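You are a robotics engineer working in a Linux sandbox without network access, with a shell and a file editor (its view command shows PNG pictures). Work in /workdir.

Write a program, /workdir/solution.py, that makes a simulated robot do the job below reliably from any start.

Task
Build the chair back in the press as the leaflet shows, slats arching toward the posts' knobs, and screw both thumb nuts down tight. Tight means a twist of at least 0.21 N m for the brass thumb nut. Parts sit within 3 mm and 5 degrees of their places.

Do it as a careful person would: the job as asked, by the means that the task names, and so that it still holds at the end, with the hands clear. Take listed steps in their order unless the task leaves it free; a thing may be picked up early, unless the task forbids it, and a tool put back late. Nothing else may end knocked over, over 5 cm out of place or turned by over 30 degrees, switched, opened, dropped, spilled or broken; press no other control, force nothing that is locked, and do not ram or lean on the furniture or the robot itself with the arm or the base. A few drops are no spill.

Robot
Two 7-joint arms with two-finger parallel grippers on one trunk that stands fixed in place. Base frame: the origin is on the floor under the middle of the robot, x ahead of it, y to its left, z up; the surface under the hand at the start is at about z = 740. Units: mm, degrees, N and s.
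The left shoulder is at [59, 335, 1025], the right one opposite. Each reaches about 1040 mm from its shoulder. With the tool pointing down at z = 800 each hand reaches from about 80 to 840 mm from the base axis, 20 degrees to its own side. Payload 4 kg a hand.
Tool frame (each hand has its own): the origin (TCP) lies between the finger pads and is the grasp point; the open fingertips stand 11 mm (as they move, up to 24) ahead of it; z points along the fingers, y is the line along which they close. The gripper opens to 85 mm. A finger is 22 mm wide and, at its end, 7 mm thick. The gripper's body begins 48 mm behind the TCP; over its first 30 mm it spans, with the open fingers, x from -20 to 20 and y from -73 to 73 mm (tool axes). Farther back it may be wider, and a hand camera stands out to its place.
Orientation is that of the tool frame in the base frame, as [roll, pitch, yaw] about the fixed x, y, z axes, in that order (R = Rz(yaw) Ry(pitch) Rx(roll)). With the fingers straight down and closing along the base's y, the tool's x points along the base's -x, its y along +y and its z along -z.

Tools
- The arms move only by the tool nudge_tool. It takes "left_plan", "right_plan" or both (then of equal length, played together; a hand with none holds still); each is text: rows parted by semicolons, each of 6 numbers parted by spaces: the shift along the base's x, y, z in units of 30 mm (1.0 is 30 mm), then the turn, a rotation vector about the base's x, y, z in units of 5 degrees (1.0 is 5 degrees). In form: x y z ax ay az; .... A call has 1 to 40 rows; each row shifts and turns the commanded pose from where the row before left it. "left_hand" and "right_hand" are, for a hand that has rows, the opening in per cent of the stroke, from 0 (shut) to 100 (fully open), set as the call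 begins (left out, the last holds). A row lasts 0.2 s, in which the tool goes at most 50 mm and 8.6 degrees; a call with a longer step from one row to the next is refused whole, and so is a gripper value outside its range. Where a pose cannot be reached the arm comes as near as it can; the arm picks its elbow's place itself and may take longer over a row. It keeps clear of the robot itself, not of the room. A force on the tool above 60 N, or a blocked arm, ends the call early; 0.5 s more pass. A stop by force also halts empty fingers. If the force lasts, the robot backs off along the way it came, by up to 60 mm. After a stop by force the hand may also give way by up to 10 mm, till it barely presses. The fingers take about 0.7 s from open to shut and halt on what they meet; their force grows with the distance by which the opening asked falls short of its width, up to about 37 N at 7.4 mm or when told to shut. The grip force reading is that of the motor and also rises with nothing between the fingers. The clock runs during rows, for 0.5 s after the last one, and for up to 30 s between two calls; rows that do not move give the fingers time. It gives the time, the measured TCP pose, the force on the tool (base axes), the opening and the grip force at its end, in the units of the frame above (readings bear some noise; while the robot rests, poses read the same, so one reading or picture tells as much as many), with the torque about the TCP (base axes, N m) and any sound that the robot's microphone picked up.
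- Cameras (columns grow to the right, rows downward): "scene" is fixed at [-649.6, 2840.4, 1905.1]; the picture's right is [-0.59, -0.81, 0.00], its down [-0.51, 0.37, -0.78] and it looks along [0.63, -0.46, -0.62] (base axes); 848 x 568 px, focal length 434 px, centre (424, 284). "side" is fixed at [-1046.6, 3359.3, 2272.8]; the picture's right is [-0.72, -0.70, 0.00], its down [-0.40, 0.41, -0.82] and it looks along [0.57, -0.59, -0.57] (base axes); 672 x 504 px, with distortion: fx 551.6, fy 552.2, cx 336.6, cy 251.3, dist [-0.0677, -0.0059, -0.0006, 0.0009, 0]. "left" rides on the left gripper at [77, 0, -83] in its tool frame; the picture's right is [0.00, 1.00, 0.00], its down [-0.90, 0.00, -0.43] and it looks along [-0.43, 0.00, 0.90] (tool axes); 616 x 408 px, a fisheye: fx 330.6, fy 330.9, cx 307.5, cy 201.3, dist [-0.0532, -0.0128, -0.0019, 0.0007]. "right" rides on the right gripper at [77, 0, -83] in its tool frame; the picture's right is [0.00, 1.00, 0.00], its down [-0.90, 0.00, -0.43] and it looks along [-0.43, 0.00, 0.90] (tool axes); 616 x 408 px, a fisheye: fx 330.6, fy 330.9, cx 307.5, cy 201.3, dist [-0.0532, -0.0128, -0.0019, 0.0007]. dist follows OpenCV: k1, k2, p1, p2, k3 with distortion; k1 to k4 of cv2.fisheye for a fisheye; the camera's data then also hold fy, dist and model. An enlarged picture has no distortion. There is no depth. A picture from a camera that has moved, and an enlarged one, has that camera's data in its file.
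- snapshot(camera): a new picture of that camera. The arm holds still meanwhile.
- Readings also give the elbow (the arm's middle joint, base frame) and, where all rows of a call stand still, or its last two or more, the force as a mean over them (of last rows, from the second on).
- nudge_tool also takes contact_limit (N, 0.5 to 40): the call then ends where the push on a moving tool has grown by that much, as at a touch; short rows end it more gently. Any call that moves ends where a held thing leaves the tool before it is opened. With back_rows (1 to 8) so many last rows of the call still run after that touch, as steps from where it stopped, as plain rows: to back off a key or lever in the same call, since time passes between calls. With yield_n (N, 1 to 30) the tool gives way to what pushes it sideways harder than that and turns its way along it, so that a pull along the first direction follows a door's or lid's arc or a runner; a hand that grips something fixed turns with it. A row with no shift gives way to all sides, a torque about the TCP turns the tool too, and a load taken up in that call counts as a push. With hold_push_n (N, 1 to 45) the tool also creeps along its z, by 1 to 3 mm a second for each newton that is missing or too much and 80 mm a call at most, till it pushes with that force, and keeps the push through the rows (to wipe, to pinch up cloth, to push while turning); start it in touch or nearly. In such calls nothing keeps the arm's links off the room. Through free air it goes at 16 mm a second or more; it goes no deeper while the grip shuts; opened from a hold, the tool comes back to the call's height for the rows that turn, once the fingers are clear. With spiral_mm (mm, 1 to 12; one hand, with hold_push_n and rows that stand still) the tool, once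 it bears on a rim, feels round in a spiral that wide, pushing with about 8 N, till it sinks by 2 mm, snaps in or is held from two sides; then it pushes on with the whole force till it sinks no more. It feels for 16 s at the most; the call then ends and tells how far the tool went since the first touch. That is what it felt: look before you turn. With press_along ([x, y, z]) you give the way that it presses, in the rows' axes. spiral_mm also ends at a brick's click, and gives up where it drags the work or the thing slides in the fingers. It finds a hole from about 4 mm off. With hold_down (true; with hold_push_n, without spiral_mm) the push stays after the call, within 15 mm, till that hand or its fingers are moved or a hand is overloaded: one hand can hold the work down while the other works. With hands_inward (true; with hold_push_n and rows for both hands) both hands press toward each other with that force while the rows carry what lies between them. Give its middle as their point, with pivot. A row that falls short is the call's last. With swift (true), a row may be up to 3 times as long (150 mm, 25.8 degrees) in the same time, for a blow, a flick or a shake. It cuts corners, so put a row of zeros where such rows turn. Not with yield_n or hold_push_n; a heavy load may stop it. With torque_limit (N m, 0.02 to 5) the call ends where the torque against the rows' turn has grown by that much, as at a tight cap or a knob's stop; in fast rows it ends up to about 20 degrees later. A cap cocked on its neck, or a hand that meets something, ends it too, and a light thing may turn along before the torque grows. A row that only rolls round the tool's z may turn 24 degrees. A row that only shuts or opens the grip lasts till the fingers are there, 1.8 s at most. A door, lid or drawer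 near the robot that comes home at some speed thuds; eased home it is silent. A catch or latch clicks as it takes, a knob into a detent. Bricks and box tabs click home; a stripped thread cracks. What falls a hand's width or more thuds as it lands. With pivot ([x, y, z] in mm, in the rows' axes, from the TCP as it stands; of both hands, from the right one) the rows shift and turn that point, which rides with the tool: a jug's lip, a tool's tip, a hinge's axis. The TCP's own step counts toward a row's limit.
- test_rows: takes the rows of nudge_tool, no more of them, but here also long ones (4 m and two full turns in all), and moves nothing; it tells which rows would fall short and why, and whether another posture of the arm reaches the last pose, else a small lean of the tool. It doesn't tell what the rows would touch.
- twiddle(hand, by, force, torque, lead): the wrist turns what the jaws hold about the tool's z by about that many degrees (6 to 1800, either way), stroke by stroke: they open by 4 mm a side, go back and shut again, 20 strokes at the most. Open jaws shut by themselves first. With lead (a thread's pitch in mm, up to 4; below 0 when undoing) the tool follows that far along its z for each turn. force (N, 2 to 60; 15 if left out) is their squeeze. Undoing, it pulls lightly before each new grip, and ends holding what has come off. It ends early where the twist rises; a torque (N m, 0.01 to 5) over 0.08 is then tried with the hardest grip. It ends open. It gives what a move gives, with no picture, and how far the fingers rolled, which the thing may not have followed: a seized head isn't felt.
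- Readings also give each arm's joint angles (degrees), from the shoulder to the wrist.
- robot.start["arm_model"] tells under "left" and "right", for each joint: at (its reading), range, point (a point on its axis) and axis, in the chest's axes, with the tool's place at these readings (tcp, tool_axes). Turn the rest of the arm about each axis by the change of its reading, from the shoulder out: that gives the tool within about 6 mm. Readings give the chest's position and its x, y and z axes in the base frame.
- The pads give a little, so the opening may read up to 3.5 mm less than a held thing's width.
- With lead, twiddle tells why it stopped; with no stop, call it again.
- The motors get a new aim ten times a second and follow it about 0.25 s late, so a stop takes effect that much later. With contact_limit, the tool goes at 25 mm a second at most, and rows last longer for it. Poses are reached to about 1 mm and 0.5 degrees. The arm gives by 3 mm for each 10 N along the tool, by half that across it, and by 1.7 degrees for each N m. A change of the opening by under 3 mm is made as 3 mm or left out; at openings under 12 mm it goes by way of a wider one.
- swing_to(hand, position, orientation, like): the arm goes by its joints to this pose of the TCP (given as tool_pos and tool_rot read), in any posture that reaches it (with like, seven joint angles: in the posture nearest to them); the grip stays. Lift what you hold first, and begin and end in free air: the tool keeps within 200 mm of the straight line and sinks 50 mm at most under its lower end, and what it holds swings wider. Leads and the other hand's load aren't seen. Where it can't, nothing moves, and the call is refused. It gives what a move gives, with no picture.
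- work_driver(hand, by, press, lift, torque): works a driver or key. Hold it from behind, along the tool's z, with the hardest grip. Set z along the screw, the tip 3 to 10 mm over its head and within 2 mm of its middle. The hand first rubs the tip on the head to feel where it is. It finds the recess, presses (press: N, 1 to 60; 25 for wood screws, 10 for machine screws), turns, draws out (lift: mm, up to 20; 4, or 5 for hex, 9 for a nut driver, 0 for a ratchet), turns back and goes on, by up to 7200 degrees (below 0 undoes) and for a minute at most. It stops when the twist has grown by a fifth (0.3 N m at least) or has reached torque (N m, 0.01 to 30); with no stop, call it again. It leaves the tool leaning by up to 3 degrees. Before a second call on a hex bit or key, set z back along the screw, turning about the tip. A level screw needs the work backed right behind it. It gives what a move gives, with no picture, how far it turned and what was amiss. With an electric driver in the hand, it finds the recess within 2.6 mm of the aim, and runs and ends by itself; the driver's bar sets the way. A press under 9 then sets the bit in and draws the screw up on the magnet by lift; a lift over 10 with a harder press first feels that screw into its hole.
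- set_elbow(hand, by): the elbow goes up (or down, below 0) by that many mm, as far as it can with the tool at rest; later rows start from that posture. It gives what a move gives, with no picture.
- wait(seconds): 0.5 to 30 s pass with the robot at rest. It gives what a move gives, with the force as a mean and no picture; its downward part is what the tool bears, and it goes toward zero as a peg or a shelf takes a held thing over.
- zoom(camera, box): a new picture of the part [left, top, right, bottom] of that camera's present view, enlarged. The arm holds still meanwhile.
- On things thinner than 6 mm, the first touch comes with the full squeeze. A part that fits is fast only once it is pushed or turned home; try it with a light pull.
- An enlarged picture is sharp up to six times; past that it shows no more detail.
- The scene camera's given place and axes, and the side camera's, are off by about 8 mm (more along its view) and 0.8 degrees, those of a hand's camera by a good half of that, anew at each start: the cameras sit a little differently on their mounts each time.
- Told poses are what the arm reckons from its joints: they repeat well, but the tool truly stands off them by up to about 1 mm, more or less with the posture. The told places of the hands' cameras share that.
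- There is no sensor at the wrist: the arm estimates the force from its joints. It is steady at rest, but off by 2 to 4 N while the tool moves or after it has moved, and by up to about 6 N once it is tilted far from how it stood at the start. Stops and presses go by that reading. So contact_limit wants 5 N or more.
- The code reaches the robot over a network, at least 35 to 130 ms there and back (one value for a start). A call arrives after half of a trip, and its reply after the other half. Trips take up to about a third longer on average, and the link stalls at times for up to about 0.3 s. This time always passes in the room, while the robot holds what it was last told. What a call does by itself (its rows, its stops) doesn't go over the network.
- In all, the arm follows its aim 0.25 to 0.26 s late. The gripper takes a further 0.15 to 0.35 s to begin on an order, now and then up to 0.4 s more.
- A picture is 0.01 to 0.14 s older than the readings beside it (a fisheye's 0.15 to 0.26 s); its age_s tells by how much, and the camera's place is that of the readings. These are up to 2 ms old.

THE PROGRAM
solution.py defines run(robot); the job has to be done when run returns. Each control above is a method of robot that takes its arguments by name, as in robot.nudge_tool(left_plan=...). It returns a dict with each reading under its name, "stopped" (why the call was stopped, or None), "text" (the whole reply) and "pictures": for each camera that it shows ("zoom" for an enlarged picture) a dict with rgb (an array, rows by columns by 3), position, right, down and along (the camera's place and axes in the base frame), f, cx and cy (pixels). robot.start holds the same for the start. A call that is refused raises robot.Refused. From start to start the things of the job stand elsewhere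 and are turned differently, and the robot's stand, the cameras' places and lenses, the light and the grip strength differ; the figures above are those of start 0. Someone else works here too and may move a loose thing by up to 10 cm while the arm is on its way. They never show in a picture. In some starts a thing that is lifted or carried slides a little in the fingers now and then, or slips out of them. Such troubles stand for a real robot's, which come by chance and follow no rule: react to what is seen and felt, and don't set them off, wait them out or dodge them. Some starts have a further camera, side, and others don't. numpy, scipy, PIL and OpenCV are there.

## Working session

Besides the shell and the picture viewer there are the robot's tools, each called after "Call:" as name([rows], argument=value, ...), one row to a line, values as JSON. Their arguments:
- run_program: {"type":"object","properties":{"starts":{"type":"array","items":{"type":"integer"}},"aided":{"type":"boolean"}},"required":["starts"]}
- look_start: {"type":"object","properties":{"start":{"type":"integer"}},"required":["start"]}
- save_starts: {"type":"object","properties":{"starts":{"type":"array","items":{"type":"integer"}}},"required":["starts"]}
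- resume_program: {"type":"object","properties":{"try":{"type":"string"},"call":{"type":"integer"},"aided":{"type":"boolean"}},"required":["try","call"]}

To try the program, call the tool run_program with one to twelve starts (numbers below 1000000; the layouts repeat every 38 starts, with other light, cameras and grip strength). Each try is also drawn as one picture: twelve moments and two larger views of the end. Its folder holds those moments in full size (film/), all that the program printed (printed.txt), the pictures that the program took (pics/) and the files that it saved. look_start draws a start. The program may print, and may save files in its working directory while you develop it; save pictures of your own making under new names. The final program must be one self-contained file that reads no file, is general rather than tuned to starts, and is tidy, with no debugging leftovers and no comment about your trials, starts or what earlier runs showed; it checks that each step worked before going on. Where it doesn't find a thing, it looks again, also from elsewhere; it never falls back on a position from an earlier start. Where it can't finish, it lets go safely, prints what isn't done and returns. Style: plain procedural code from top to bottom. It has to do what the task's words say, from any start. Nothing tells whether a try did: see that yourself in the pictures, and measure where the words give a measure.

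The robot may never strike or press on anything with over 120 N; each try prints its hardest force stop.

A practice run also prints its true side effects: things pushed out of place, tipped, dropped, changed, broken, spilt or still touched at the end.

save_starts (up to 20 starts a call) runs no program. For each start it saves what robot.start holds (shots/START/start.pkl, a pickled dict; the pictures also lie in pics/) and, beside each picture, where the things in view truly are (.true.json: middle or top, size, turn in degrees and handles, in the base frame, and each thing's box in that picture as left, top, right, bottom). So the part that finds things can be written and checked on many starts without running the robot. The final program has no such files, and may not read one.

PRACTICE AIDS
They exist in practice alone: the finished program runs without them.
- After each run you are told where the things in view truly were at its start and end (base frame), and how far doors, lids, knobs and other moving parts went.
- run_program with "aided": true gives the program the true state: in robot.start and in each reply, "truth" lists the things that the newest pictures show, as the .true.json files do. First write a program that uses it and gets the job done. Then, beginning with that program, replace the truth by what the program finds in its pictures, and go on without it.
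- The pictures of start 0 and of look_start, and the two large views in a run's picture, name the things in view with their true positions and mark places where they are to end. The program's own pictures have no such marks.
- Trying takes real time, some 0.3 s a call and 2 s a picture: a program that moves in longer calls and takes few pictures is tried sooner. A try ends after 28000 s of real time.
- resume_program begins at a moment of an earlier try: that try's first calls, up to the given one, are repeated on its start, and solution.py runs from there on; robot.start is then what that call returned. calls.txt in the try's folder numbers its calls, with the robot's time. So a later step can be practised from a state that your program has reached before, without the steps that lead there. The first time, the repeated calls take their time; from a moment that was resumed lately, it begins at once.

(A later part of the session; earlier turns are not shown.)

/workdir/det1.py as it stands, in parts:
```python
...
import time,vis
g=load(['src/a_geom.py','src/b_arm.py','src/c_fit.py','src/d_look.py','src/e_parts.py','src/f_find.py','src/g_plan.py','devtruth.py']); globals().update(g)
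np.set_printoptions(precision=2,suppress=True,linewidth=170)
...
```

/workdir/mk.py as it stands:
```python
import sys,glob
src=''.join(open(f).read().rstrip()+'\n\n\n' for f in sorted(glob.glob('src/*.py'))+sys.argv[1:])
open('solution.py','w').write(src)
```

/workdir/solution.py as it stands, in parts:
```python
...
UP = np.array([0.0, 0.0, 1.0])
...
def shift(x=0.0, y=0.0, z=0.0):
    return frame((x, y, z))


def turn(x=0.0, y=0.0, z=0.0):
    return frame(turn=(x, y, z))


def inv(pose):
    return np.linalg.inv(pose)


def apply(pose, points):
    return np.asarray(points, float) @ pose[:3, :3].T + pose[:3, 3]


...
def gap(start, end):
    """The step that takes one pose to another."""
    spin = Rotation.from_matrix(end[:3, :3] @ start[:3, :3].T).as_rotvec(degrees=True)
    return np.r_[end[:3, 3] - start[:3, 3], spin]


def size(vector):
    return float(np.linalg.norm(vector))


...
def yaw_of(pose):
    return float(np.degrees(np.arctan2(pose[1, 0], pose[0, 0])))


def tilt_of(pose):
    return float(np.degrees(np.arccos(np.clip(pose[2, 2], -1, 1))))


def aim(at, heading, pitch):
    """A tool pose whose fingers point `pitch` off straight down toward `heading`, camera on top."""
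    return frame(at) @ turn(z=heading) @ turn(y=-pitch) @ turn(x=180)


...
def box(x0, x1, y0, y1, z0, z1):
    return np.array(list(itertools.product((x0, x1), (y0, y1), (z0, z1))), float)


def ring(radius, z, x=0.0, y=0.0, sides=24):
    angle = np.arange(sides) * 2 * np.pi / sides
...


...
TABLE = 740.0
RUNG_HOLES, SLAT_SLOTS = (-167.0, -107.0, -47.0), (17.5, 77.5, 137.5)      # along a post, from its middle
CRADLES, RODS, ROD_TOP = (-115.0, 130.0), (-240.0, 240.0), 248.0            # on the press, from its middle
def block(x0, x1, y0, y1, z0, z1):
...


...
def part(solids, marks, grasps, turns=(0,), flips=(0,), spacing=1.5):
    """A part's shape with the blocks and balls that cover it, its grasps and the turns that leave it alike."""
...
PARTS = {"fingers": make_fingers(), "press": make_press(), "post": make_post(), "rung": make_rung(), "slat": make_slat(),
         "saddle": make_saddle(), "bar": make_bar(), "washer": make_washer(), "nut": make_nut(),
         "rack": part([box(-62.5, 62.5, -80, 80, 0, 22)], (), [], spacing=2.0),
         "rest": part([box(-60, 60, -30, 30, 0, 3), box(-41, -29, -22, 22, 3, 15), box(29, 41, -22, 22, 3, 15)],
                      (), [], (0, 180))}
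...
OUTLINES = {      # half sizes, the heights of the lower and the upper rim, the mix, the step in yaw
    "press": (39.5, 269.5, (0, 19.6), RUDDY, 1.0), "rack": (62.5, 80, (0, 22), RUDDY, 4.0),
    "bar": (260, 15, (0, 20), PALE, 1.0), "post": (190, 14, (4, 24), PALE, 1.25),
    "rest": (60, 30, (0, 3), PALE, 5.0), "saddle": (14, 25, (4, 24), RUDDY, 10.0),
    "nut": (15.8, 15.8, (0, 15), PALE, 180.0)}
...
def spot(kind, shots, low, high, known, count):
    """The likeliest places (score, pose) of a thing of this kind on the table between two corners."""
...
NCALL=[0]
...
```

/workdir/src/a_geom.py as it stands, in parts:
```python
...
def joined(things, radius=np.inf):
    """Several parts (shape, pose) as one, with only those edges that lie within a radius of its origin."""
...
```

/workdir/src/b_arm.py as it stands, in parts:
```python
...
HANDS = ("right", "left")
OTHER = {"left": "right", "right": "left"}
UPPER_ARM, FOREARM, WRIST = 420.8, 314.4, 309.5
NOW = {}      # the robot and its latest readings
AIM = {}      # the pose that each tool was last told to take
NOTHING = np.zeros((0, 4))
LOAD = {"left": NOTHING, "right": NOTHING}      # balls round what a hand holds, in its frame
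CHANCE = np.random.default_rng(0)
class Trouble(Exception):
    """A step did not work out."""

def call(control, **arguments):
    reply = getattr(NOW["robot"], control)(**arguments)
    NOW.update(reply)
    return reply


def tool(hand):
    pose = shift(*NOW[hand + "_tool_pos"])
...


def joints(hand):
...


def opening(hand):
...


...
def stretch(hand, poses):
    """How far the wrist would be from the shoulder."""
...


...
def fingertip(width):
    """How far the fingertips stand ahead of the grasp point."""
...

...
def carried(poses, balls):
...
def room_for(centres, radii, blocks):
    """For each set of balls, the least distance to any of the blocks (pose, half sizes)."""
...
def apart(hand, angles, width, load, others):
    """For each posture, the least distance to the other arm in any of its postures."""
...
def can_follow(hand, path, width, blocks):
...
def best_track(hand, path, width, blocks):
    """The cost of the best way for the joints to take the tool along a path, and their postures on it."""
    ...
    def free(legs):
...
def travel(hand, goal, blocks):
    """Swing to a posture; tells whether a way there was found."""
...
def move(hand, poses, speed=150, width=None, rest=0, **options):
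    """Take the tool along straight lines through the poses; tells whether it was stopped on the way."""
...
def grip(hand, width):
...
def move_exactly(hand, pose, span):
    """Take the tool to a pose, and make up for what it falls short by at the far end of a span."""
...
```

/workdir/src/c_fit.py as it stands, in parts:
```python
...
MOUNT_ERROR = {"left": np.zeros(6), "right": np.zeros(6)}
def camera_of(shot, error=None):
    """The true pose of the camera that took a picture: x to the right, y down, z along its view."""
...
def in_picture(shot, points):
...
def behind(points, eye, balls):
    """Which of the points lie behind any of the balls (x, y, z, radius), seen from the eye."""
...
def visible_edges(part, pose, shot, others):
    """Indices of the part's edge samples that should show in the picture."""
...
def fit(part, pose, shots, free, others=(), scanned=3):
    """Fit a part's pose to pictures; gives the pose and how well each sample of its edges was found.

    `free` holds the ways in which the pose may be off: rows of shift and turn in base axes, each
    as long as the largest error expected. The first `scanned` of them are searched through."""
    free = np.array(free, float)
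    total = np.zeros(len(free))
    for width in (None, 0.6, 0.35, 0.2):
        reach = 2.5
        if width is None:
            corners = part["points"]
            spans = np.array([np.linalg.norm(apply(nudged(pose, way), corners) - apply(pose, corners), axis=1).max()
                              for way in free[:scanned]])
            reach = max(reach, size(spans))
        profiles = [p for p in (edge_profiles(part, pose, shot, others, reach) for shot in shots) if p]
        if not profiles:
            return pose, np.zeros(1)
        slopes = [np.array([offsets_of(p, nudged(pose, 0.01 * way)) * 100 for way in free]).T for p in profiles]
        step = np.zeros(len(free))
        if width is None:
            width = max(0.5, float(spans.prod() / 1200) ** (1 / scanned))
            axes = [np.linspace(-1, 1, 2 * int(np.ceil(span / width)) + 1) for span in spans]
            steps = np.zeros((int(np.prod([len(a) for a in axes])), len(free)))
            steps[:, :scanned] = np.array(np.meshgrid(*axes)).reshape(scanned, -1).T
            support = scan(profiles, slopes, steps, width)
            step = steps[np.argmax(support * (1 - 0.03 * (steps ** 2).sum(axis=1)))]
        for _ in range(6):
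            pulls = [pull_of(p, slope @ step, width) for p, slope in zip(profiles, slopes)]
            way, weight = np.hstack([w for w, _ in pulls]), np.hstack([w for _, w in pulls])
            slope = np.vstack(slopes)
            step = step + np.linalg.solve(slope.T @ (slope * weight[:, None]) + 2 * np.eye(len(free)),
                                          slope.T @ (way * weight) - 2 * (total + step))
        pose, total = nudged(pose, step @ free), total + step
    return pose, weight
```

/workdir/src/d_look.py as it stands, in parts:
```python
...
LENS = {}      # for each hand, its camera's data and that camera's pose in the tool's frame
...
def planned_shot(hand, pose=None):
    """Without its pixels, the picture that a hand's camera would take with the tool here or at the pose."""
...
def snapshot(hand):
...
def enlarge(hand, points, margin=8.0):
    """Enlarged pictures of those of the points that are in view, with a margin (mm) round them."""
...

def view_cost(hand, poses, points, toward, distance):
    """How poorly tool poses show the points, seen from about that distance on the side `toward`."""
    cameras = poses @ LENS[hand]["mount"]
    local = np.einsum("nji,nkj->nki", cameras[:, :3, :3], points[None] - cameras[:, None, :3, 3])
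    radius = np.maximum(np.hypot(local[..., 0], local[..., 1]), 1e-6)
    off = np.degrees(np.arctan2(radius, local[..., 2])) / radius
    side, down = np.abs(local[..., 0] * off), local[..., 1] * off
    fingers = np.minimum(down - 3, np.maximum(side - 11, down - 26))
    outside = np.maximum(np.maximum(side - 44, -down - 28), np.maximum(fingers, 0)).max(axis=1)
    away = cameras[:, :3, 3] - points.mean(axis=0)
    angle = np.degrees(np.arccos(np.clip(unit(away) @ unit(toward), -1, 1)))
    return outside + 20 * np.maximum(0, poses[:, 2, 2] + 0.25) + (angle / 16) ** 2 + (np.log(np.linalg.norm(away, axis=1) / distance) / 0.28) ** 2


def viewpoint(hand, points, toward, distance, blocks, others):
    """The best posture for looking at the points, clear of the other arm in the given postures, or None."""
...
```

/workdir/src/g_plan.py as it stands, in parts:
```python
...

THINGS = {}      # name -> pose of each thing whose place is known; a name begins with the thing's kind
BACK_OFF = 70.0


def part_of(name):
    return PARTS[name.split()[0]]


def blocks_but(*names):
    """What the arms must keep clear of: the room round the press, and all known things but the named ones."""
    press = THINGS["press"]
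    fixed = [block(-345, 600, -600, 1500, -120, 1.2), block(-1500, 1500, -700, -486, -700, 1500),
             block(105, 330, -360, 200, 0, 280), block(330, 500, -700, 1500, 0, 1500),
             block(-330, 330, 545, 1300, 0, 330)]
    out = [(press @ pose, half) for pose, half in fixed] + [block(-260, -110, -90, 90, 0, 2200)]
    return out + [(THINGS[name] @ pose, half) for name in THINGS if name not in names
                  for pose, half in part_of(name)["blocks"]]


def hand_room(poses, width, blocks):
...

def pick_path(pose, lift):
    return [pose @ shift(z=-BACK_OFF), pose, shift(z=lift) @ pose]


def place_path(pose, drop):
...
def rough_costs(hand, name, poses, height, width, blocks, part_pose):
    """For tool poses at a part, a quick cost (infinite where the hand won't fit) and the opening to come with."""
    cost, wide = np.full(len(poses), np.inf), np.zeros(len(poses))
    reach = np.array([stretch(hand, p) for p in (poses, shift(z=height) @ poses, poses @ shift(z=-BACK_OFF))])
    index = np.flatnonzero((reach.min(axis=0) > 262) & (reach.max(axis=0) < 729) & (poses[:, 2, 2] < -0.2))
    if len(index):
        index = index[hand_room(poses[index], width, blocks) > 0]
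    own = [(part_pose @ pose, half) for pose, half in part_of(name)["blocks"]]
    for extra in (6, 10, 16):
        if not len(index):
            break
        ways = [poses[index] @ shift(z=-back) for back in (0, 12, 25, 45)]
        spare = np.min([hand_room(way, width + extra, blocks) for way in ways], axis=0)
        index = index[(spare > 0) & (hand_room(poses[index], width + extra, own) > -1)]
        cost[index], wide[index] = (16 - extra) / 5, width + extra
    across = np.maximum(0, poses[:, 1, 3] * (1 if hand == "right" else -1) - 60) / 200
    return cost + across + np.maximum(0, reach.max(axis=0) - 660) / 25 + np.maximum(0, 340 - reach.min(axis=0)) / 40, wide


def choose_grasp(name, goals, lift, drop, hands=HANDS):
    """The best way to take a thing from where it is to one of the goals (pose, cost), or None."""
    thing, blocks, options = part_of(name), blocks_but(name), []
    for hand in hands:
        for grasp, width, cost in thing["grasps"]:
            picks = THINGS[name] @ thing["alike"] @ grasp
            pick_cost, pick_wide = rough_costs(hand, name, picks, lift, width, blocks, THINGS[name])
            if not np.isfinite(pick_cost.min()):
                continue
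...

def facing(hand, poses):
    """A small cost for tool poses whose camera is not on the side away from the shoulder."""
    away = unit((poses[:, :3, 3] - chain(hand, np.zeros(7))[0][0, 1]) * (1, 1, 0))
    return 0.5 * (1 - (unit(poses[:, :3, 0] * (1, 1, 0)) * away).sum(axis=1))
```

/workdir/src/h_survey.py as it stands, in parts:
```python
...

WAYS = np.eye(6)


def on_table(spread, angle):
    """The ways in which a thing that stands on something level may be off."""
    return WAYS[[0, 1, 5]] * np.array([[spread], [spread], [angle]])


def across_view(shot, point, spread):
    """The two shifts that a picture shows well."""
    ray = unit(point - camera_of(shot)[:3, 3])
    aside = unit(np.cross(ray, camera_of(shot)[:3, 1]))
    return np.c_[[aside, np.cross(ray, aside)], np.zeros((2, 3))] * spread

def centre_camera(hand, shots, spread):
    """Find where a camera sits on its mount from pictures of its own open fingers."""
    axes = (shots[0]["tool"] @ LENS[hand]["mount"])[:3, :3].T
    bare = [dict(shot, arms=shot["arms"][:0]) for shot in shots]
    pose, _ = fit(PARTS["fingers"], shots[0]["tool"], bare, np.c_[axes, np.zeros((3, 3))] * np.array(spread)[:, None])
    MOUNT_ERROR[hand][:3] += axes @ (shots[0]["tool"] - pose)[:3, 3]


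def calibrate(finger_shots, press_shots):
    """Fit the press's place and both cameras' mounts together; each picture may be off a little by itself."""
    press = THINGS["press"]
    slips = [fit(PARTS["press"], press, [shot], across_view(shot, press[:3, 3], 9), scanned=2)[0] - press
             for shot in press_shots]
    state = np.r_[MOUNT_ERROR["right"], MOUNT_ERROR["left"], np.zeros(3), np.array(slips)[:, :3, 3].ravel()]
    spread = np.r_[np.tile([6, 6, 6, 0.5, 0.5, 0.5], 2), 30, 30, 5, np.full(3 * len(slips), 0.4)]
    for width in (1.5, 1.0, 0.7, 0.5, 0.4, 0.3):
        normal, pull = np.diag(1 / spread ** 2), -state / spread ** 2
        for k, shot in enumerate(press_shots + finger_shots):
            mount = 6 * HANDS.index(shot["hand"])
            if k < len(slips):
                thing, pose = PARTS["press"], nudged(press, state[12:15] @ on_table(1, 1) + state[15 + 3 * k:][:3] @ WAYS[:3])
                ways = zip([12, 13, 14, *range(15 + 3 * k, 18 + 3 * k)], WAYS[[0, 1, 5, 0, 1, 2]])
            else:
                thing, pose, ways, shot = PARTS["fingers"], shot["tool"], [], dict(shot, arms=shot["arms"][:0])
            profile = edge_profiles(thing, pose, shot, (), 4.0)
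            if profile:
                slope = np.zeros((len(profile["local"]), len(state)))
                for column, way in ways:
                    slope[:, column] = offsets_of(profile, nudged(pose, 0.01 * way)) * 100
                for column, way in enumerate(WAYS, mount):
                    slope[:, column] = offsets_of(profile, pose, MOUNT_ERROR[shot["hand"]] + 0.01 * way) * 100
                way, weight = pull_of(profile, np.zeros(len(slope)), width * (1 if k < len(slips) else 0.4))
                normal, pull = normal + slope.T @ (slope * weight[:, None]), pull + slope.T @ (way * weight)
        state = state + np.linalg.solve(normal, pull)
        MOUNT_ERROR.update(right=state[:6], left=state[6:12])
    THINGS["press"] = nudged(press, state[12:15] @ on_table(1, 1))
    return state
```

```bash
cd /workdir && python3 - <<'EOF'
import re
p='src/c_fit.py'; s=open(p).read()
s=s.replace('''    """Fit a part's pose to pictures; gives the pose and how well each sample of its edges was found.

    `free` holds the ways in which the pose may be off: rows of shift and turn in base axes, each
    as long as the largest error expected. The first `scanned` of them are searched through."""''','''    """Fit a part's pose to pictures; gives the pose, how sure it is (0 to 1) and the evidence in all.

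    `free` holds the ways in which the pose may be off: rows of shift and turn in base axes, each
    as long as the largest error expected. The first `scanned` of them are searched through. The
    first two are shifts, and it is sure only if the edges that fix either of them were found."""''')
s=s.replace('''            return pose, np.zeros(1)
''','''            return pose, 0.0, -np.inf
''')
s=s.replace('''    return pose, weight''','''    fixing = slope[:, :2] / np.linalg.norm(free[:2, :3], axis=1)
    shares = np.linalg.solve(fixing.T @ fixing + 0.2 * np.eye(2), fixing.T @ (fixing * weight[:, None]))
    return pose, float(np.linalg.eigvals(shares).real.min()), float((weight - 0.35).sum())''')
open(p,'w').write(s)

p='src/g_plan.py'; s=open(p).read()
s=s.replace('''THINGS = {}      # name -> pose of each thing whose place is known; a name begins with the thing's kind
BACK_OFF = 70.0


def part_of(name):
    return PARTS[name.split()[0]]
''','''THINGS = {}      # name -> pose of each thing whose place is known; a name begins with the thing's kind
BACK_OFF, LIFT = 70.0, 50.0


def kind_of(name):
    return name.split()[0]


def part_of(name):
    return PARTS[kind_of(name)]


def things_but(*names):
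    return [(part_of(name), pose) for name, pose in THINGS.items() if name not in names]
''')
s=s.replace('''    out = [(press @ pose, half) for pose, half in fixed] + [block(-260, -110, -90, 90, 0, 2200)]
    return out + [(THINGS[name] @ pose, half) for name in THINGS if name not in names
                  for pose, half in part_of(name)["blocks"]]
''','''    if "rack" not in THINGS:
        fixed.append(block(-400, 200, -500, 600, 0, 160))
    out = [(press @ pose, half) for pose, half in fixed] + [block(-260, -110, -90, 90, 0, 2200)]
    return out + [(place @ pose, half) for thing, place in things_but(*names) for pose, half in thing["blocks"]]
''')
s=s.replace('''def pick_path(pose, lift):
    return [pose @ shift(z=-BACK_OFF), pose, shift(z=lift) @ pose]
''','''def pick_path(pose, lift=LIFT):
    return [pose @ shift(z=-BACK_OFF), pose, shift(z=lift) @ pose]
''')
a=s.index('def choose_grasp'); b=s.index('def facing')
fac=s[b:]
s=s[:a]+fac.rstrip()+'''


def choose_grasp(name, goal, drop):
    """The best way to take a thing from where it is and to lower it by `drop` to its goal, or None."""
    thing, blocks, options = part_of(name), blocks_but(name), []
    for hand in HANDS:
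        for grasp, width, cost in thing["grasps"]:
            picks, places = THINGS[name] @ thing["alike"] @ grasp, goal @ thing["alike"] @ grasp
            pick_cost, pick_wide = rough_costs(hand, name, picks, LIFT, width, blocks, THINGS[name])
            if not np.isfinite(pick_cost.min()):
                continue
            place_cost, place_wide = rough_costs(hand, name, places, drop, width, blocks, goal)
            if np.isfinite(place_cost.min()):
                options.append((cost + pick_cost.min() + place_cost.min(), cost, hand, grasp, width,
                                (picks, pick_cost, pick_wide, pick_path, LIFT),
                                (places, place_cost, place_wide, place_path, drop)))
    best = {"cost": np.inf}
    for count, (rough, cost, hand, grasp, width, *ends) in enumerate(sorted(options, key=lambda option: option[0])):
        if rough + 1.0 > best["cost"] or (count > 12 and "hand" in best):
            break
        chosen = []
        for poses, costs, wides, path, height in ends:
            order = [k for k in np.argsort(costs + facing(hand, poses))[:5] if np.isfinite(costs[k])]
            tried = [(costs[k] + best_track(hand, path(poses[k], height), wides[k], blocks)[0], k) for k in order]
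            extra, k = min(tried)
            cost += extra
            chosen += [poses[k], wides[k]]
        if cost < best["cost"]:
            pick, pick_width, place, place_width = chosen
            best = {"cost": cost, "name": name, "hand": hand, "width": width, "held": inv(grasp), "pick": pick,
                    "pick width": pick_width, "goal": place @ inv(grasp), "place width": place_width}
    return best if "hand" in best else None


# ---------------------------------------------------------------- bringing the hands into place


def look_at(hand, points, toward, distance, others=()):
    """Bring a free hand's camera to bear on the points, out of the other arm's way; tells whether it got there."""
    blocks = blocks_but()
    goal = viewpoint(hand, points, np.array(toward, float), distance, blocks, [joints(OTHER[hand]), *others])
    if goal is None or not travel(hand, goal, blocks):
        return False
    if opening(hand) < 80:
        grip(hand, 85)
    return True


def stand_back(hand, others=(), distance=420):
    side = SIDE[hand]
    return look_at(hand, apply(THINGS["press"], [(-150, 300 * side, 0)]), (-0.5, 0.25 * side, 1), distance, others)


def go(hand, path, width, name):
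    """Bring a hand to where a path begins, in a posture from which it can follow it; the other arm makes way."""
    track = best_track(hand, path, width, blocks_but(name))[1]
    if track is None:
        raise Trouble(f"cannot reach there for the {kind_of(name)}")
    for attempt in range(4):
        in_the_way = apart(hand, track, width, LOAD[hand], [joints(OTHER[hand])]).min() < 25
        if attempt or in_the_way:
            passed = np.linspace(joints(hand), track[0], 6)[1:-1] if attempt != 2 else []
            stand_back(OTHER[hand], [*passed, *track[::2]], 420 + 40 * attempt)
        if apart(hand, track, width, LOAD[hand], [joints(OTHER[hand])]).min() > 5 and travel(hand, track[0], blocks_but()):
            return track
    raise Trouble(f"found no free way for the {kind_of(name)}")
'''
s=s.replace('''(1 if hand == "right" else -1)''','-SIDE[hand]')
open(p,'w').write(s)

p='src/b_arm.py'; s=open(p).read()
s=s.replace('''OTHER = {"left": "right", "right": "left"}
''','''OTHER = {"left": "right", "right": "left"}
SIDE = {"left": 1, "right": -1}
''')
open(p,'w').write(s)

p='src/d_look.py'; s=open(p).read()
s=s.replace('''def view_cost(''','''def in_sight(hand, part, pose, others, tool_pose=None):
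    """The points of a part's edges that a hand's camera sees with the tool here or at the given pose."""
    return apply(pose, part["points"][visible_edges(part, pose, planned_shot(hand, tool_pose), others)])


def view_cost(''')
open(p,'w').write(s)

p='src/h_survey.py'; s=open(p).read()
s=s.replace('''    pose, _ = fit(PARTS["fingers"], shots[0]["tool"], bare, np.c_[axes, np.zeros((3, 3))] * np.array(spread)[:, None])
''','''    pose = fit(PARTS["fingers"], shots[0]["tool"], bare, np.c_[axes, np.zeros((3, 3))] * np.array(spread)[:, None])[0]
''')
s=s.replace('''    return state
''','''

def find_press():
    """Find the press, and learn from it and from the fingers how the cameras truly sit."""
    wide, fingers = [], []
    for hand in HANDS:
        shot = as_shot(NOW["robot"].start["pictures"][hand], hand)
        AIM[hand], LENS[hand] = tool(hand), dict(shot, mount=inv(tool(hand)) @ shot["told"])
        centre_camera(hand, [shot], (9, 9, 14))
        points = PARTS["fingers"]["points"]
        close = [zoomed for side in (1, -1) for zoomed in enlarge(hand, apply(tool(hand), points[points[:, 1] * side > 0]), 4)]
        centre_camera(hand, close, (2.5, 2.5, 4))
        wide, fingers = wide + [shot], fingers + close
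    THINGS["press"] = spot("press", wide, *BENCH, [], 1)[0][1]
    for _ in range(4):
        guess, close = THINGS["press"], []
        for hand, toward in itertools.product(HANDS, ((-0.5, 0.6, 1), (-0.3, -0.1, 1))):
            half = apply(guess, box(-40, 40, -60 * SIDE[hand], 270 * SIDE[hand], 0, 30))
            if look_at(hand, half, np.multiply(toward, (1, SIDE[hand], 1)), 360):
                wide.append(snapshot(hand))
                close += enlarge(hand, half)
        score, THINGS["press"] = spot("press", wide, *BENCH, [], 1)[0]
        if close and score > 0.55 and size(gap(guess, THINGS["press"])[:3]) < 25:
            return calibrate(fingers, close)
        wide = wide[-4:]
    raise Trouble("did not find the press")


def loaded(name):
    """A thing's shape together with the parts that still ride on it."""
    riders = [(part_of(rider), pose) for rider, (carrier, pose) in RIDERS.items() if carrier == name]
    return joined([(part_of(name), np.eye(4))] + riders)


def riders_of(name):
    return [rider for rider, (carrier, _) in RIDERS.items() if carrier == name]


def note(name, pose):
    THINGS[name] = pose
    THINGS.update({rider: pose @ RIDERS[rider][1] for rider in riders_of(name)})


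def forget(name):
    for each in [name] + riders_of(name):
        THINGS.pop(each, None)


def recognise(hand, name, place):
    """The pose of a thing whose outline seems to lie at a place, if a closer look bears that out."""
    thing, whole = loaded(name), planned_shot(hand)
    points = np.vstack([apply(place @ way, thing["points"][::7]) for way in LYING[kind_of(name)]])
    if (in_picture(whole, points) & ~behind(points, camera_of(whole)[:3, 3], whole["arms"])).mean() < 0.9:
        return None
    shots, ways = enlarge(hand, points), on_table(6, min(15, 1.5 * OUTLINES[kind_of(name)][4]))
    fits = [fit(thing, place @ way, shots, ways, things_but()) for way in LYING[kind_of(name)]]
    pose, sure, _ = max(fits, key=lambda result: result[2])
    return pose if sure > SURE else None


def search(near=None):
    """Find all things whose places are not known, from one viewpoint after another, first round a given place."""
    views = [(hand, apply(THINGS["press"], box(*area, 0, 0)), toward, 480) for hand, area, toward in VIEWS] * 3
    if near is not None:
        hand = "left" if near[1] > 0 else "right"
        views.insert(0, (hand, box(-110, 110, -110, 110, 0, 0) + (*near[:2], TABLE), (-0.2, 0, 1), 400))
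    shots = []
    for count, (hand, points, toward, distance) in enumerate(views):
        missing = [name for name in NAMES if name not in THINGS and name not in RIDERS]
        if not missing:
            return
        if count > len(VIEWS):
            toward = toward + CHANCE.normal(0, 0.35, 3) * (1, 1, 0)
            stand_back(OTHER[hand], distance=520)
        if not look_at(hand, points, toward, distance):
            continue
        shots = shots[-2:] + [snapshot(hand)]
        low, high = points.min(axis=0)[:2] - 200, points.max(axis=0)[:2] + 200
        for kind in dict.fromkeys(kind_of(name) for name in missing):
            wanted = [name for name in missing if kind_of(name) == kind]
            for score, place in spot(kind, shots, low, high, things_but(), len(wanted) + 1):
                pose = recognise(hand, wanted[0], place) if wanted and score > 0.4 and vacant(place) else None
                if pose is not None:
                    note(wanted.pop(0), pose)
    if any(name not in THINGS for name in NAMES):
        raise Trouble("did not find: " + ", ".join(kind_of(name) for name in NAMES if name not in THINGS))


def vacant(place):
    """Whether a place lies on the bench and is not taken by anything known."""
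    return room_for((place[:3, 3] + 12 * UP)[None, None], np.zeros(1), blocks_but_clutter())[0] > 5
''')
s=s.replace('''WAYS = np.eye(6)
''','''WAYS = np.eye(6)
SURE = 0.42      # how sure a fit must be to count
BENCH = (280, -600), (950, 560)
VIEWS = [("left", (-280, 40, 200, 480), (-0.35, -0.1, 1)), ("right", (-300, -40, -260, 260), (-0.1, -0.1, 1)),
         ("right", (-330, 110, -470, -170), (-0.25, 0.25, 1)), ("right", (-40, 150, -450, 0), (-0.2, 0, 1)),
         ("left", (-330, -40, -150, 400), (0, 0.3, 1)), ("left", (-100, 150, 0, 500), (-0.3, 0, 1))]
RIDERS = {f"{kind} {k}": ("rack", shift(x, 55 * (k - 1), 78)) for kind, x in (("rung", -32.8), ("slat", 32.8)) for k in range(3)}
RIDERS.update({f"washer {k}": ("rest", shift(70 * k - 35, 0, 16.5)) for k in range(2)})      # what stands on what
NAMES = ["rack", "bar", "post 0", "post 1", "rest", "saddle 0", "saddle 1", "nut 0", "nut 1", *RIDERS]
LYING = {      # how a thing may lie within its outline
    "rack": [turn(z=0), turn(z=180)], "bar": [shift(z=10)], "rest": [turn(z=0)], "saddle": [shift(z=12)], "nut": [shift(z=7.5)],
    "post": [turn(z=z) @ shift(17, 0, 14) @ turn(x=x) for z in (0, 180) for x in (0, 180)]}
''')
s=s.replace('''    return room_for((place[:3, 3] + 12 * UP)[None, None], np.zeros(1), blocks_but_clutter())[0] > 5
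''','''    x, y, _ = apply(inv(THINGS["press"]), place[:3, 3])
    taken = [(at @ pose, half) for thing, at in things_but() for pose, half in thing["blocks"]]
    return -345 < x < 260 and y > -490 and room_for(place[None, None, :3, 3], np.zeros(1), taken)[0] > 8
''')
a=s.index('def vacant'); v=s[a:]; s=s[:a].rstrip()+'\n'
s=s.replace('def recognise(',v.rstrip()+'\n\n\ndef recognise(')
open(p,'w').write(s)
EOF
cat > src/i_carry.py <<'EOF'
# ---------------------------------------------------------------- taking a part and putting it in its place

BUILT = []      # the names of the parts that are in their places
HELD = {}       # the plan for the part that is in a hand
PEEK = 25.0     # how far above the start of its last descent a part is held while it is measured
FITTING = {     # the last descent; the kinds of things that it is lined up by, within what radius; its fall when let go
    "post": (33, ("press", "post", "rung", "slat"), 150, 0), "rung": (22, ("post",), 45, 0), "slat": (22, ("post",), 45, 0),
    "saddle": (18, ("post", "rung", "slat"), 70, 0), "bar": (48, ("press",), 260, 0),
    "washer": (18, ("press",), 18, 10.5), "nut": (18, ("press",), 18, 0)}


def span_of(name):
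    """How far a part reaches from its middle."""
    return np.linalg.norm(part_of(name)["points"], axis=1).max()


def far_end(name, pose, hand):
    """The end of a long part that this hand's camera should watch: the lower one, or that on its side."""
    points = apply(pose, part_of(name)["points"])
    return points[np.argmax(0.2 * SIDE[hand] * points[:, 1] - points[:, 2])]


def watch(hand, point, toward, others):
    return look_at(hand, point + box(-40, 40, -60, 60, -30, 50), np.multiply(toward, (1, SIDE[hand], 1)), 330, others)


def still_there(name, hands):
    """Measure a loose part's pose anew from close by; tells whether it was found where it was."""
    for each in [RIDERS[name][0], name] if name in RIDERS else [name]:
        thing, others = loaded(each), things_but(each, *riders_of(each))
        if each == name or each not in RIDERS.values():
            pass
        if each != name or name not in RIDERS:
            shots = [shot for hand in hands for shot in enlarge(hand, in_sight(hand, thing, THINGS[each], others))]
        spread = 1.5 if each in RIDERS else 6
        pose, sure, _ = fit(thing, THINGS[each], shots, on_table(spread, min(15, 50 * spread / span_of(each))), others)
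        if sure < SURE:
            forget(each)
            RIDERS.pop(each, None)
            return False
        note(each, pose)
    return True


def take(kind, goal):
    """Pick up a loose part of a kind, in such a way that it can be brought to the goal."""
    plans = [choose_grasp(name, goal, FITTING[kind][0] + PEEK) for name in NAMES if kind_of(name) == kind and name not in BUILT]
    if not any(plans):
        raise Trouble(f"found no way to take a {kind} to its place")
    plan = min(filter(None, plans), key=lambda plan: plan["cost"])
    name, hand = plan["name"], plan["hand"]
    before, hands = THINGS[name], [hand]
    track = go(hand, pick_path(plan["pick"]), plan["pick width"], name)
    if span_of(name) > 100 and watch(OTHER[hand], far_end(name, before, OTHER[hand]), (0, 0.5, 1), track[::2]):
        hands.append(OTHER[hand])
    grip(hand, plan["pick width"])
    if not still_there(name, hands):
        raise Lost(before[:3, 3], f"the {kind} is not where it was")
    pick = THINGS[name] @ inv(before) @ plan["pick"]
    move_exactly(hand, pick @ shift(z=-45), 50)
    blocked = move(hand, [AIM[hand] @ shift(z=45)], 25, contact_limit=10) and size(gap(tool(hand), pick)[:3]) > 2
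    if not blocked:
        grip(hand, 0)
    if blocked or not -4 < opening(hand) - plan["width"] < 2.5:
        grip(hand, plan["pick width"])
        move(hand, [AIM[hand] @ shift(z=-BACK_OFF)], 100)
        for each in NAMES:
            if each in THINGS and each not in BUILT and each not in RIDERS and size(gap(THINGS[each], before)[:3]) < 200:
                forget(each)
        raise Lost(before[:3, 3], f"could not get hold of the {kind}")
    balls = part_of(name)["balls"]
    LOAD[hand] = np.c_[apply(plan["held"], balls[:, :3]), balls[:, 3]]
    HELD.update(plan, pick=pick)
    RIDERS.pop(name, None)
    del THINGS[name]
    move(hand, [shift(z=LIFT) @ AIM[hand]], 80)


def keep_hold():
    if opening(HELD["hand"]) < HELD["width"] - 4.5:
        raise Trouble(f"the {kind_of(HELD['name'])} slipped out of the fingers")


def landmarks(kind, point):
    """The edges of what has been built, round a point, by which a part of this kind is lined up."""
    _, kinds, radius, _ = FITTING[kind]
    return joined([(part_of(name), shift(*-point) @ THINGS[name]) for name in ["press"] + BUILT if kind_of(name) in kinds], radius)


def peeks(hover, point):
    """Tool poses above the hover pose, those first from which the part in the hand hides least of its place."""
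    hand, name = HELD["hand"], HELD["name"]
    poses = np.array([shift(*step) @ hover for step in [PEEK * UP, *ring(32, PEEK, sides=8)]])
    marks, blocks = landmarks(kind_of(name), point), blocks_but()
    seen = np.array([len(in_sight(hand, marks, shift(*point), things_but() + [(part_of(name), pose @ HELD["held"])], pose))
                     for pose in poses], float)
    spare = np.minimum(room_for(carried(poses, LOAD[hand]), LOAD[hand][:, 3], blocks), hand_room(poses, opening(hand), blocks))
    seen[0] *= 1.2
    return [poses[k] for k in np.argsort(-seen) if spare[k] > min(10, spare[0] - 1)]


def bearings(hand, name, pose, point):
    """How far the things round a point stand off their places as a hand's camera sees them, and its pictures."""
    marks, others = landmarks(kind_of(name), point), things_but() + [(part_of(name), pose)]
    own = in_sight(hand, part_of(name), pose, things_but())
    shots = enlarge(hand, np.vstack([in_sight(hand, marks, shift(*point), others), own[np.linalg.norm(own - point, axis=1) < 190]]))
    found = fit(marks, shift(*point), shots, WAYS[[0, 1, 2, 5]] * np.array([[4], [4], [1], [0.5]]), others, scanned=2)[0]
    return found @ shift(*-point), shots


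def in_hand_ways(hand, pose, slide, angle):
    """The ways in which a held part may be off: it slides along the pads and turns between them."""
    x, y, z = tool(hand)[:3, :3].T
    turns = [np.r_[np.cross(np.radians(spin), pose[:3, 3] - tool(hand)[:3, 3]), spin] for spin in (angle * y, 0.6 * x, 0.6 * z)]
    return [np.r_[slide * x, 0, 0, 0], np.r_[slide * z, 0, 0, 0], *turns, np.r_[y, 0, 0, 0]]


def measure_hold(shots):
    """Fit the held part to the pictures, and note how it sits in the hand; gives its pose."""
    hand, name = HELD["hand"], HELD["name"]
    pose, fits = tool(hand) @ HELD["held"], []
    for slide in (4, 12):
        ways = in_hand_ways(hand, pose, slide, min(3 * slide, 100 * slide / span_of(name)))
        fits.append(fit(part_of(name), pose, shots, ways, things_but()))
        if fits[-1][1] > SURE + 0.1:
            break
    pose, sure, _ = max(fits, key=lambda result: result[2])
    if sure < SURE - 0.12:
        raise Trouble(f"cannot make out how the {kind_of(name)} sits in the hand")
    HELD["held"] = inv(tool(hand)) @ pose
    return pose


def pictures_of(name, pose, eyes):
    """Pictures of a part; `eyes` gives for each hand the point to look round and the correction of its camera."""
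    shots = []
    for hand, (point, correction) in eyes.items():
        points = in_sight(hand, part_of(name), inv(correction) @ pose, things_but(name))
        shots += [dict(shot, told=correction @ shot["told"])
                  for shot in enlarge(hand, points[np.linalg.norm(points - point, axis=1) < 190])]
    return shots


def sits(name, pose, goal, sideways):
    """Whether a part is down at its goal, upright, and no more than so far to the side."""
    step = gap(goal, pose)
    lean = size(step[3:5])
    across = np.ptp(apply(goal, part_of(name)["points"])[:, :2], axis=0)
    rise = abs(step[2]) + np.radians(np.abs(step[4:2:-1]) @ across / 2)
    return rise < 2.8 and size(step[:2]) < sideways and lean < 8


def put():
    """Bring the held part over its goal, line it up by what the cameras see, lower it and let go."""
    hand, other, name, goal = HELD["hand"], OTHER[HELD["hand"]], HELD["name"], HELD["goal"]
    descent, _, _, fall = FITTING[kind_of(name)]
    point = np.r_[goal[:2, 3], apply(goal, part_of(name)["points"])[:, 2].min()]
    for attempt in range(4):
        keep_hold()
        way = place_path(goal @ inv(HELD["held"]), descent)
        width, blocks = HELD["place width"], blocks_but()
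        peek = next((pose for pose in peeks(way[0], point) if np.isfinite(best_track(hand, [pose] + way, width, blocks)[0])), way[0])
        if attempt and can_follow(hand, [peek] + way, width, blocks):
            move(hand, [peek], 80, rest=1)
        else:
            track = go(hand, [peek] + way, width, name)
        keep_hold()
        end = far_end(name, goal, other)
        watched = span_of(name) > 50 and watch(other, end, (-0.7 - 0.4 * attempt, 0.7, 0.7), track[::2])
        offset, shots = bearings(hand, name, tool(hand) @ HELD["held"], point)
        eyes = {hand: (point, np.eye(4))}
        if watched:
            theirs, more = bearings(other, name, tool(hand) @ HELD["held"], end)
            eyes[other] = end, offset @ inv(theirs)
            shots += [dict(shot, told=eyes[other][1] @ shot["told"]) for shot in more]
        measure_hold(shots)
        move_exactly(hand, shift(z=descent) @ offset @ goal @ inv(HELD["held"]), span_of(name))
        move(hand, [shift(z=-descent - 2) @ AIM[hand]], 25, rest=1, contact_limit=8 + 5 * attempt)
        keep_hold()
        if sits(name, measure_hold(pictures_of(name, tool(hand) @ HELD["held"], eyes)), offset @ goal, 6):
            break
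        move(hand, [shift(z=(offset @ goal @ inv(HELD["held"]))[2, 3] + descent - AIM[hand][2, 3]) @ AIM[hand]], 50)
    else:
        raise Trouble(f"the {kind_of(name)} would not go into its place")
    let_go(width)
    goal = shift(z=-fall) @ goal
    ways = WAYS * np.array([[4], [4], [3]] + [[min(8, 200 / span_of(name))]] * 3)
    pose, sure, _ = fit(part_of(name), offset @ goal, pictures_of(name, offset @ goal, eyes), ways, things_but())
    if sure < SURE - 0.12:
        raise Lost(goal[:3, 3], f"the {kind_of(name)} did not stay in its place")
    THINGS[name] = inv(offset) @ pose
    if not sits(name, pose, offset @ goal, 4):
        raise Trouble(f"the {kind_of(name)} does not sit right")
    THINGS[name] = goal
    BUILT.append(name)


def let_go(width):
    hand = HELD["hand"]
    grip(hand, width)
    LOAD[hand] = NOTHING
    HELD.clear()
    move(hand, [AIM[hand] @ shift(z=-BACK_OFF)], 100, rest=1)


def put_back():
    """Set the held part down where it was taken from."""
    hand, name, pick = HELD["hand"], HELD["name"], HELD["pick"]
    if opening(hand) > HELD["width"] - 4.5:
        move(hand, [shift(z=LIFT) @ AIM[hand]], 80)
        go(hand, place_path(pick, LIFT), HELD["pick width"], name)
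        move(hand, [shift(z=-2) @ pick], 25, contact_limit=8)
    let_go(HELD["pick width"])


def install(kind, goal):
    """Put a part of a kind at its goal; after a mishap, look for the parts anew and try again."""
    near = None
    for attempt in range(5):
        try:
            search(near)
            take(kind, shift(z=FITTING[kind][3]) @ goal)
            return put()
        except Trouble as trouble:
            near = trouble.args[0] if isinstance(trouble, Lost) else tool(HELD.get("hand", "right"))[:3, 3]
            if HELD:
                put_back()
            if attempt == 4:
                raise
EOF
cat > src/j_screw.py <<'EOF'
# ---------------------------------------------------------------- screwing a nut down

PITCH, NUT_START, NUT_SEAT = 1.25, 243.4, 236.3      # the thread, and a nut's height before and after
NUT_GRIP, NUT_OPEN = 31.0, 42.0


def stroke_poses(point, pitch, headings):
    hold = shift(x=5 * np.sin(np.radians(pitch)), z=5 - fingertip(NUT_GRIP))
    return [aim(point + 1.5 * UP, heading, pitch) @ hold for heading in headings]


def stroke_path(point, pitch, first, sweep):
    poses = stroke_poses(point, pitch, np.arange(first, first - sweep - 1, -15))
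    return [poses[0] @ shift(z=-BACK_OFF)] + poses


def plan_strokes(name):
    """The hand, its lean, its first heading and the sweep by which a nut is best turned."""
    point, blocks, options = THINGS[name][:3, 3], blocks_but(name), []
    for hand, *stroke in itertools.product(HANDS, (0, 15, 30, 45), range(-180, 180, 30), (180, 120, 90, 60)):
        poses = np.array(stroke_path(point, *stroke))
        reach = stretch(hand, poses)
        if 262 < reach.min() and reach.max() < 729:
            options.append((360 / stroke[2] + stroke[0] / 30 + max(0, reach.max() - 660) / 25 + facing(hand, poses).mean()
                            + max(0, -SIDE[hand] * point[1]) / 100, hand, stroke))
    best = (np.inf,)
    for rough, hand, stroke in sorted(options):
        if rough + 1.5 > best[0]:
            break
        best = min(best, (rough + best_track(hand, stroke_path(point, *stroke), NUT_OPEN, blocks)[0], hand, stroke))
    if not np.isfinite(best[0]):
        raise Trouble("found no way to turn a nut")
    return {"hand": best[1], "stroke": best[2], "sunk": 0.0}


def measure_nut(name, plan):
    """Note where the nut is, and how far it has sunk since it was first seen from this pose of the hand."""
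    hand, others = plan["hand"], things_but(name)
    shots = enlarge(hand, in_sight(hand, PARTS["nut"], THINGS[name], others))
    ways = np.vstack([across_view(shots[0], THINGS[name][:3, 3], 3), WAYS[5] * 15, WAYS[2] * 5])
    pose, sure, _ = fit(PARTS["nut"], THINGS[name], shots, ways, others)
    if sure < SURE - 0.12:
        raise Trouble("a nut is not on its rod")
    THINGS[name] = pose
    plan["sunk"] = plan.setdefault("top", pose[2, 3]) - pose[2, 3]


def slips(hand, poses):
    """Turn on in small steps; tells whether the nut stood against a hard twist while the jaws rode over a corner."""
    widths, twists = [], []
    for pose in poses:
        move(hand, [pose])
        widths.append(opening(hand))
        twists.append(NOW[hand + "_ft_torque"][2])
    widths, top = np.array(widths), int(np.argmax(widths))
    return min(widths[top] - widths[:top + 1].min(), widths[top] - widths[top:].min()) >= 0.35 and np.ptp(twists) >= 0.25


def stroke(name, plan, feel):
    """One stroke with the jaws shut and back with them open; with `feel`, tells whether the nut is tight."""
    hand, (pitch, first, sweep), point = plan["hand"], plan["stroke"], THINGS[name][:3, 3]
    sinking = PITCH * sweep / 360
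    forth = stroke_poses(point - sinking * UP, pitch, np.linspace(first, first - sweep, int(sweep / 8.5) + 2))
    grip(hand, 0)
    if not -4 < opening(hand) - NUT_GRIP < 2.5:
        grip(hand, NUT_OPEN)
        raise Trouble("could not get hold of a nut")
    tight = False
    if feel:
        move(hand, stroke_poses(point, pitch, np.linspace(first, first - sweep + 48, int(sweep / 8.5) + 2))[1:][::1])
        tight = slips(hand, stroke_poses(point, pitch, np.linspace(first - sweep + 42, first - sweep, 8)))
    else:
        move(hand, forth[1:], rest=1)
    grip(hand, NUT_OPEN)
    move(hand, forth[-2::-1], rest=1)
    THINGS[name] = shift(z=-sinking * (not tight)) @ THINGS[name]
    return tight


def approach_nut(name, plan):
    hand = plan["hand"]
    path = stroke_path(THINGS[name][:3, 3], *plan["stroke"])
    go(hand, path, NUT_OPEN, name)
    grip(hand, NUT_OPEN)
    if move(hand, [path[1]], 25, rest=1, contact_limit=10):
        raise Trouble("the fingers met something at a nut")


def screw(name, plan, tighten):
    """Turn a nut down to just above its seat, or on until it is tight."""
    hand, (_, _, sweep), depth = plan["hand"], plan["stroke"], NUT_START - NUT_SEAT
    approach_nut(name, plan)
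    try:
        for _ in range(16):
            measure_nut(name, plan)
            strokes = int((depth - 0.5 - plan["sunk"]) / PITCH * 360 / sweep)
            if strokes < 1 and not tighten:
                return
            for _ in range(int(np.clip(strokes, 1, 720 // sweep))):
                if not can_follow(hand, stroke_path(THINGS[name][:3, 3], *plan["stroke"])[1:], NUT_OPEN, blocks_but(name)):
                    move(hand, [AIM[hand] @ shift(z=-BACK_OFF)], 100)
                    approach_nut(name, plan)
                if stroke(name, plan, strokes < 1):
                    return
        raise Trouble("a nut did not come down tight")
    finally:
        grip(hand, NUT_OPEN)
        move(hand, [AIM[hand] @ shift(z=-BACK_OFF)], 100)
EOF
cat > src/k_run.py <<'EOF'
# ---------------------------------------------------------------- the job


def leaflet(press):
    """The leaflet's steps in their order, up to the washers: what each is called, the kind of part and its place."""
    lower = press @ shift(0, -7, 42) @ turn(z=-90)
    steps = [("the lower post", "post", lower)]
    steps += [("the rungs", "rung", lower @ shift(x, 0, 69)) for x in RUNG_HOLES]
    steps += [("the slats", "slat", lower @ shift(x, 0, 69)) for x in SLAT_SLOTS]
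    steps += [("the upper post", "post", lower @ shift(z=138) @ turn(x=180))]
    steps += [("the saddles", "saddle", press @ shift(0, y, 194) @ turn(z=90)) for y in CRADLES[::-1]]
    steps += [("the bar", "bar", press @ shift(z=216) @ turn(z=90))]
    return steps + [("the washers", "washer", press @ shift(0, y, 227.5)) for y in RODS[::-1]]


def run(robot):
    NOW.update(robot.start, robot=robot)
    doing = "the search for the parts"
    try:
        find_press()
        search()
        for doing, kind, goal in leaflet(THINGS["press"]):
            install(kind, goal)
        doing, plans = "the thumb nuts", {}
        for y in RODS[::-1]:
            install("nut", THINGS["press"] @ shift(0, y, NUT_START))
            plans[BUILT[-1]] = plan_strokes(BUILT[-1])
            screw(BUILT[-1], plans[BUILT[-1]], tighten=len(plans) == 2)
        for name in plans:
            screw(name, plans[name], tighten=True)
        print("The chair back is in the press and both thumb nuts are tight.")
    except Trouble as trouble:
        print(f"Not done: {doing}, and what comes after that ({trouble.args[-1]}).")
    if "press" in THINGS:
        for hand in HANDS:
            stand_back(hand)
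EOF
python3 - <<'EOF'
p='/workdir/src/b_arm.py'; s=open(p).read()
s=s.replace('''def call(control''','''class Lost(Trouble):
    """A thing is not where it should be; the first argument tells where that is."""


def call(control''',1)
open(p,'w').write(s)
p='/workdir/src/i_carry.py'; s=open(p).read()
s=s.replace('''        if each == name or each not in RIDERS.values():
            pass
        if each != name or name not in RIDERS:
''','''        if each not in RIDERS:
''')
open(p,'w').write(s)
EOF
cat > src/z_log.py <<'EOF'
# ---- dev logging
import pickle, time, traceback
np.set_printoptions(precision=2, suppress=True, linewidth=200)
LOGF=[None]; NCALL=[0]; NFIT=[0]; TRUE={}; T0=time.time()
def log(*a):
    if LOGF[0] is None: LOGF[0]=open('log.txt','w')
    print(*a,file=LOGF[0],flush=True)
def ps(p): return '(%.1f %.1f %.1f y%.1f t%.1f)'%(*p[:3,3],yaw_of(p),tilt_of(p))
_call = call
def call(control, **a):
    try: r = _call(control, **a)
    except NOW['robot'].Refused as e:
        log('   REFUSED',control,e,{k:np.round(v).tolist() for k,v in a.items() if k in('position','orientation','like','box')}); raise
    NCALL[0]+=1
    h = a.get('hand') or ('left' if 'left_plan' in a else 'right' if 'right_plan' in a else None)
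    if h:
        opts={k:v for k,v in a.items() if k not in ('hand','left_plan','right_plan','position','orientation','like')}
        ex=[l for l in r['text'].split('\n') if l and not l.startswith(('left_','right_','clock','chest','left joints','right joints','stops so','hardest press'))]
        log('   #%d %.0fs %s %s'%(NCALL[0],r['clock'],control[:5],h[0]), r[h+'_tool_pos'], r[h+'_tool_rot'], 'F', r[h+'_force'], 'T',r[h+'_ft_torque'],'w', r[h+'_gripper_width'], 'J', [int(v) for v in r[h+'_joint angles']], {k:(round(v,2) if isinstance(v,float) else v) for k,v in opts.items()} or '', ('STOP ' if r['stopped'] else '')+' | '.join(ex)[:300])
    return r
_as_shot=as_shot
def as_shot(picture,hand):
    s=_as_shot(picture,hand); s['call']=NCALL[0]; s['truth']=NOW.get('truth'); return s
KINDS={'ash chair post':'post','short oak rung':'rung','arched cherry slat':'slat','walnut saddle block':'saddle','press bar':'bar','steel washer':'washer','brass thumb nut':'nut','parts block':'rack','washer rest':'rest'}
def nearest_truth(pose,shots,kind=None):
    best=None
    for s in shots:
        for t in s.get('truth') or []:
            if kind and KINDS.get(t['name'])!=kind: continue
            c=pose[:3,3]+(6.3*pose[:3,0] if 'slat' in t['name'] else 0); d=c-t['centre']
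            if best is None or size(d)<best[0]: best=(size(d),d,t)
    return '' if best is None or best[0]>150 else 'true %s d%s y%s t%s'%(KINDS.get(best[2]['name'],best[2]['name']),best[1].round(1),best[2]['yaw'],best[2]['tilt'])
_fit=fit
def fit(part,pose,shots,free,others=(),scanned=3):
    import sys
    t=time.time(); r=_fit(part,pose,shots,free,others,scanned); f=sys._getframe(1)
    while f.f_code.co_name.startswith('<'): f=f.f_back
    name=f.f_locals.get('each') or f.f_locals.get('name') or ''; NFIT[0]+=1
    log('  fit%d %s %s %s sure %.2f ev %.0f moved %s -> %s %s [%.1fs]'%(NFIT[0],f.f_code.co_name,name,''.join(s['hand'][0] for s in shots),r[1],r[2],gap(pose,r[0]).round(1),ps(r[0]),nearest_truth(r[0],shots,kind_of(name)) if name and f.f_code.co_name!='bearings' else '',time.time()-t))
    for s in shots:
        if not s.get('saved'):
            pickle.dump({k:v for k,v in s.items() if k!='tone'},open('shot%d%s.pkl'%(s['call'],s['hand'][0]),'wb')); s['saved']=1
    key=lambda p: next((k for k,v in PARTS.items() if v is p),None) or {k:v for k,v in p.items()}
    pickle.dump(dict(part=key(part),pose=pose,shots=[('%d%s'%(s['call'],s['hand'][0]),s['told'],s['arms']) for s in shots],free=free,others=[(key(p),q) for p,q in others],scanned=scanned,result=r,mount={k:v.copy() for k,v in MOUNT_ERROR.items()}),open('fit%d.pkl'%NFIT[0],'wb'))
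    return r
def traced(name,show=lambda a,r:''):
    fn=globals()[name]
    def wrap(*a,**k):
        t=time.time()
        try: r=fn(*a,**k)
        except Trouble as e:
            log('  !! %s raised %r'%(name,e)); raise
        log(' %s %s [%.1fs]'%(name,show(a,r),time.time()-t)); return r
    globals()[name]=wrap
traced('spot',lambda a,r:a[0]+' '+' '.join('%.2f(%d %d %d)'%(s,*p[:2,3],yaw_of(p)) for s,p in r))
traced('calibrate',lambda a,r:'%s %s %s'%(ps(THINGS['press']),MOUNT_ERROR['right'],MOUNT_ERROR['left']))
traced('choose_grasp',lambda a,r:a[0]+(' none' if r is None else ' %s cost %.1f w%g/%g/%g pick %s place %s'%(r['hand'],r['cost'],r['width'],r['pick width'],r['place width'],ps(r['pick']@turn(x=180)),ps(r['goal']@inv(r['held'])@turn(x=180)))))
traced('look_at',lambda a,r:'%s %s cost %.1f'%(a[0],r,view_cost(a[0],tool(a[0])[None],a[1],np.array(a[2],float),a[3])[0]))
traced('route',lambda a,r:'%s %s'%(a[0],None if r is None else len(r)))
traced('go',lambda a,r:a[0]); traced('search'); traced('take'); traced('put'); traced('put_back')
traced('sits',lambda a,r:'%s %s %s'%(a[0],r,gap(a[2],a[1]).round(1)))
traced('plan_strokes',lambda a,r:str(r)); traced('measure_nut',lambda a,r:'sunk %.2f'%a[1]['sunk']); traced('stroke',lambda a,r:'%s %s'%(a[2],r)); traced('screw')
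_install=install
def install(kind,goal):
    state=dict(THINGS=THINGS,BUILT=BUILT,RIDERS=RIDERS,MOUNT_ERROR=MOUNT_ERROR,AIM=AIM,LENS={h:{k:v for k,v in l.items() if k not in('rgb','tone','truth')} for h,l in LENS.items()},NOW={k:v for k,v in NOW.items() if k not in('robot','pictures','truth')})
    pickle.dump(state,open('state%d.pkl'%NCALL[0],'wb'))
    log('=== %s at call %d clock %.0f real %.0f goal %s'%(kind,NCALL[0],NOW['clock'],time.time()-T0,ps(goal)))
    if len(BUILT)>=STOP_AFTER: raise Trouble('dev stop')
    return _install(kind,goal)
STOP_AFTER=99
_run=run
def run(robot):
    try: _run(robot)
    except Exception: log(traceback.format_exc()); print(traceback.format_exc()[-600:])
    log('=== end clock %.0f real %.0f'%(NOW['clock'],time.time()-T0))
EOF
python3 mk.py && python3 -c "
import solution" && python3 -m pyflakes solution.py 2>/dev/null | head; wc solution.py
```

```text
 1658 10733 83658 solution.py
```

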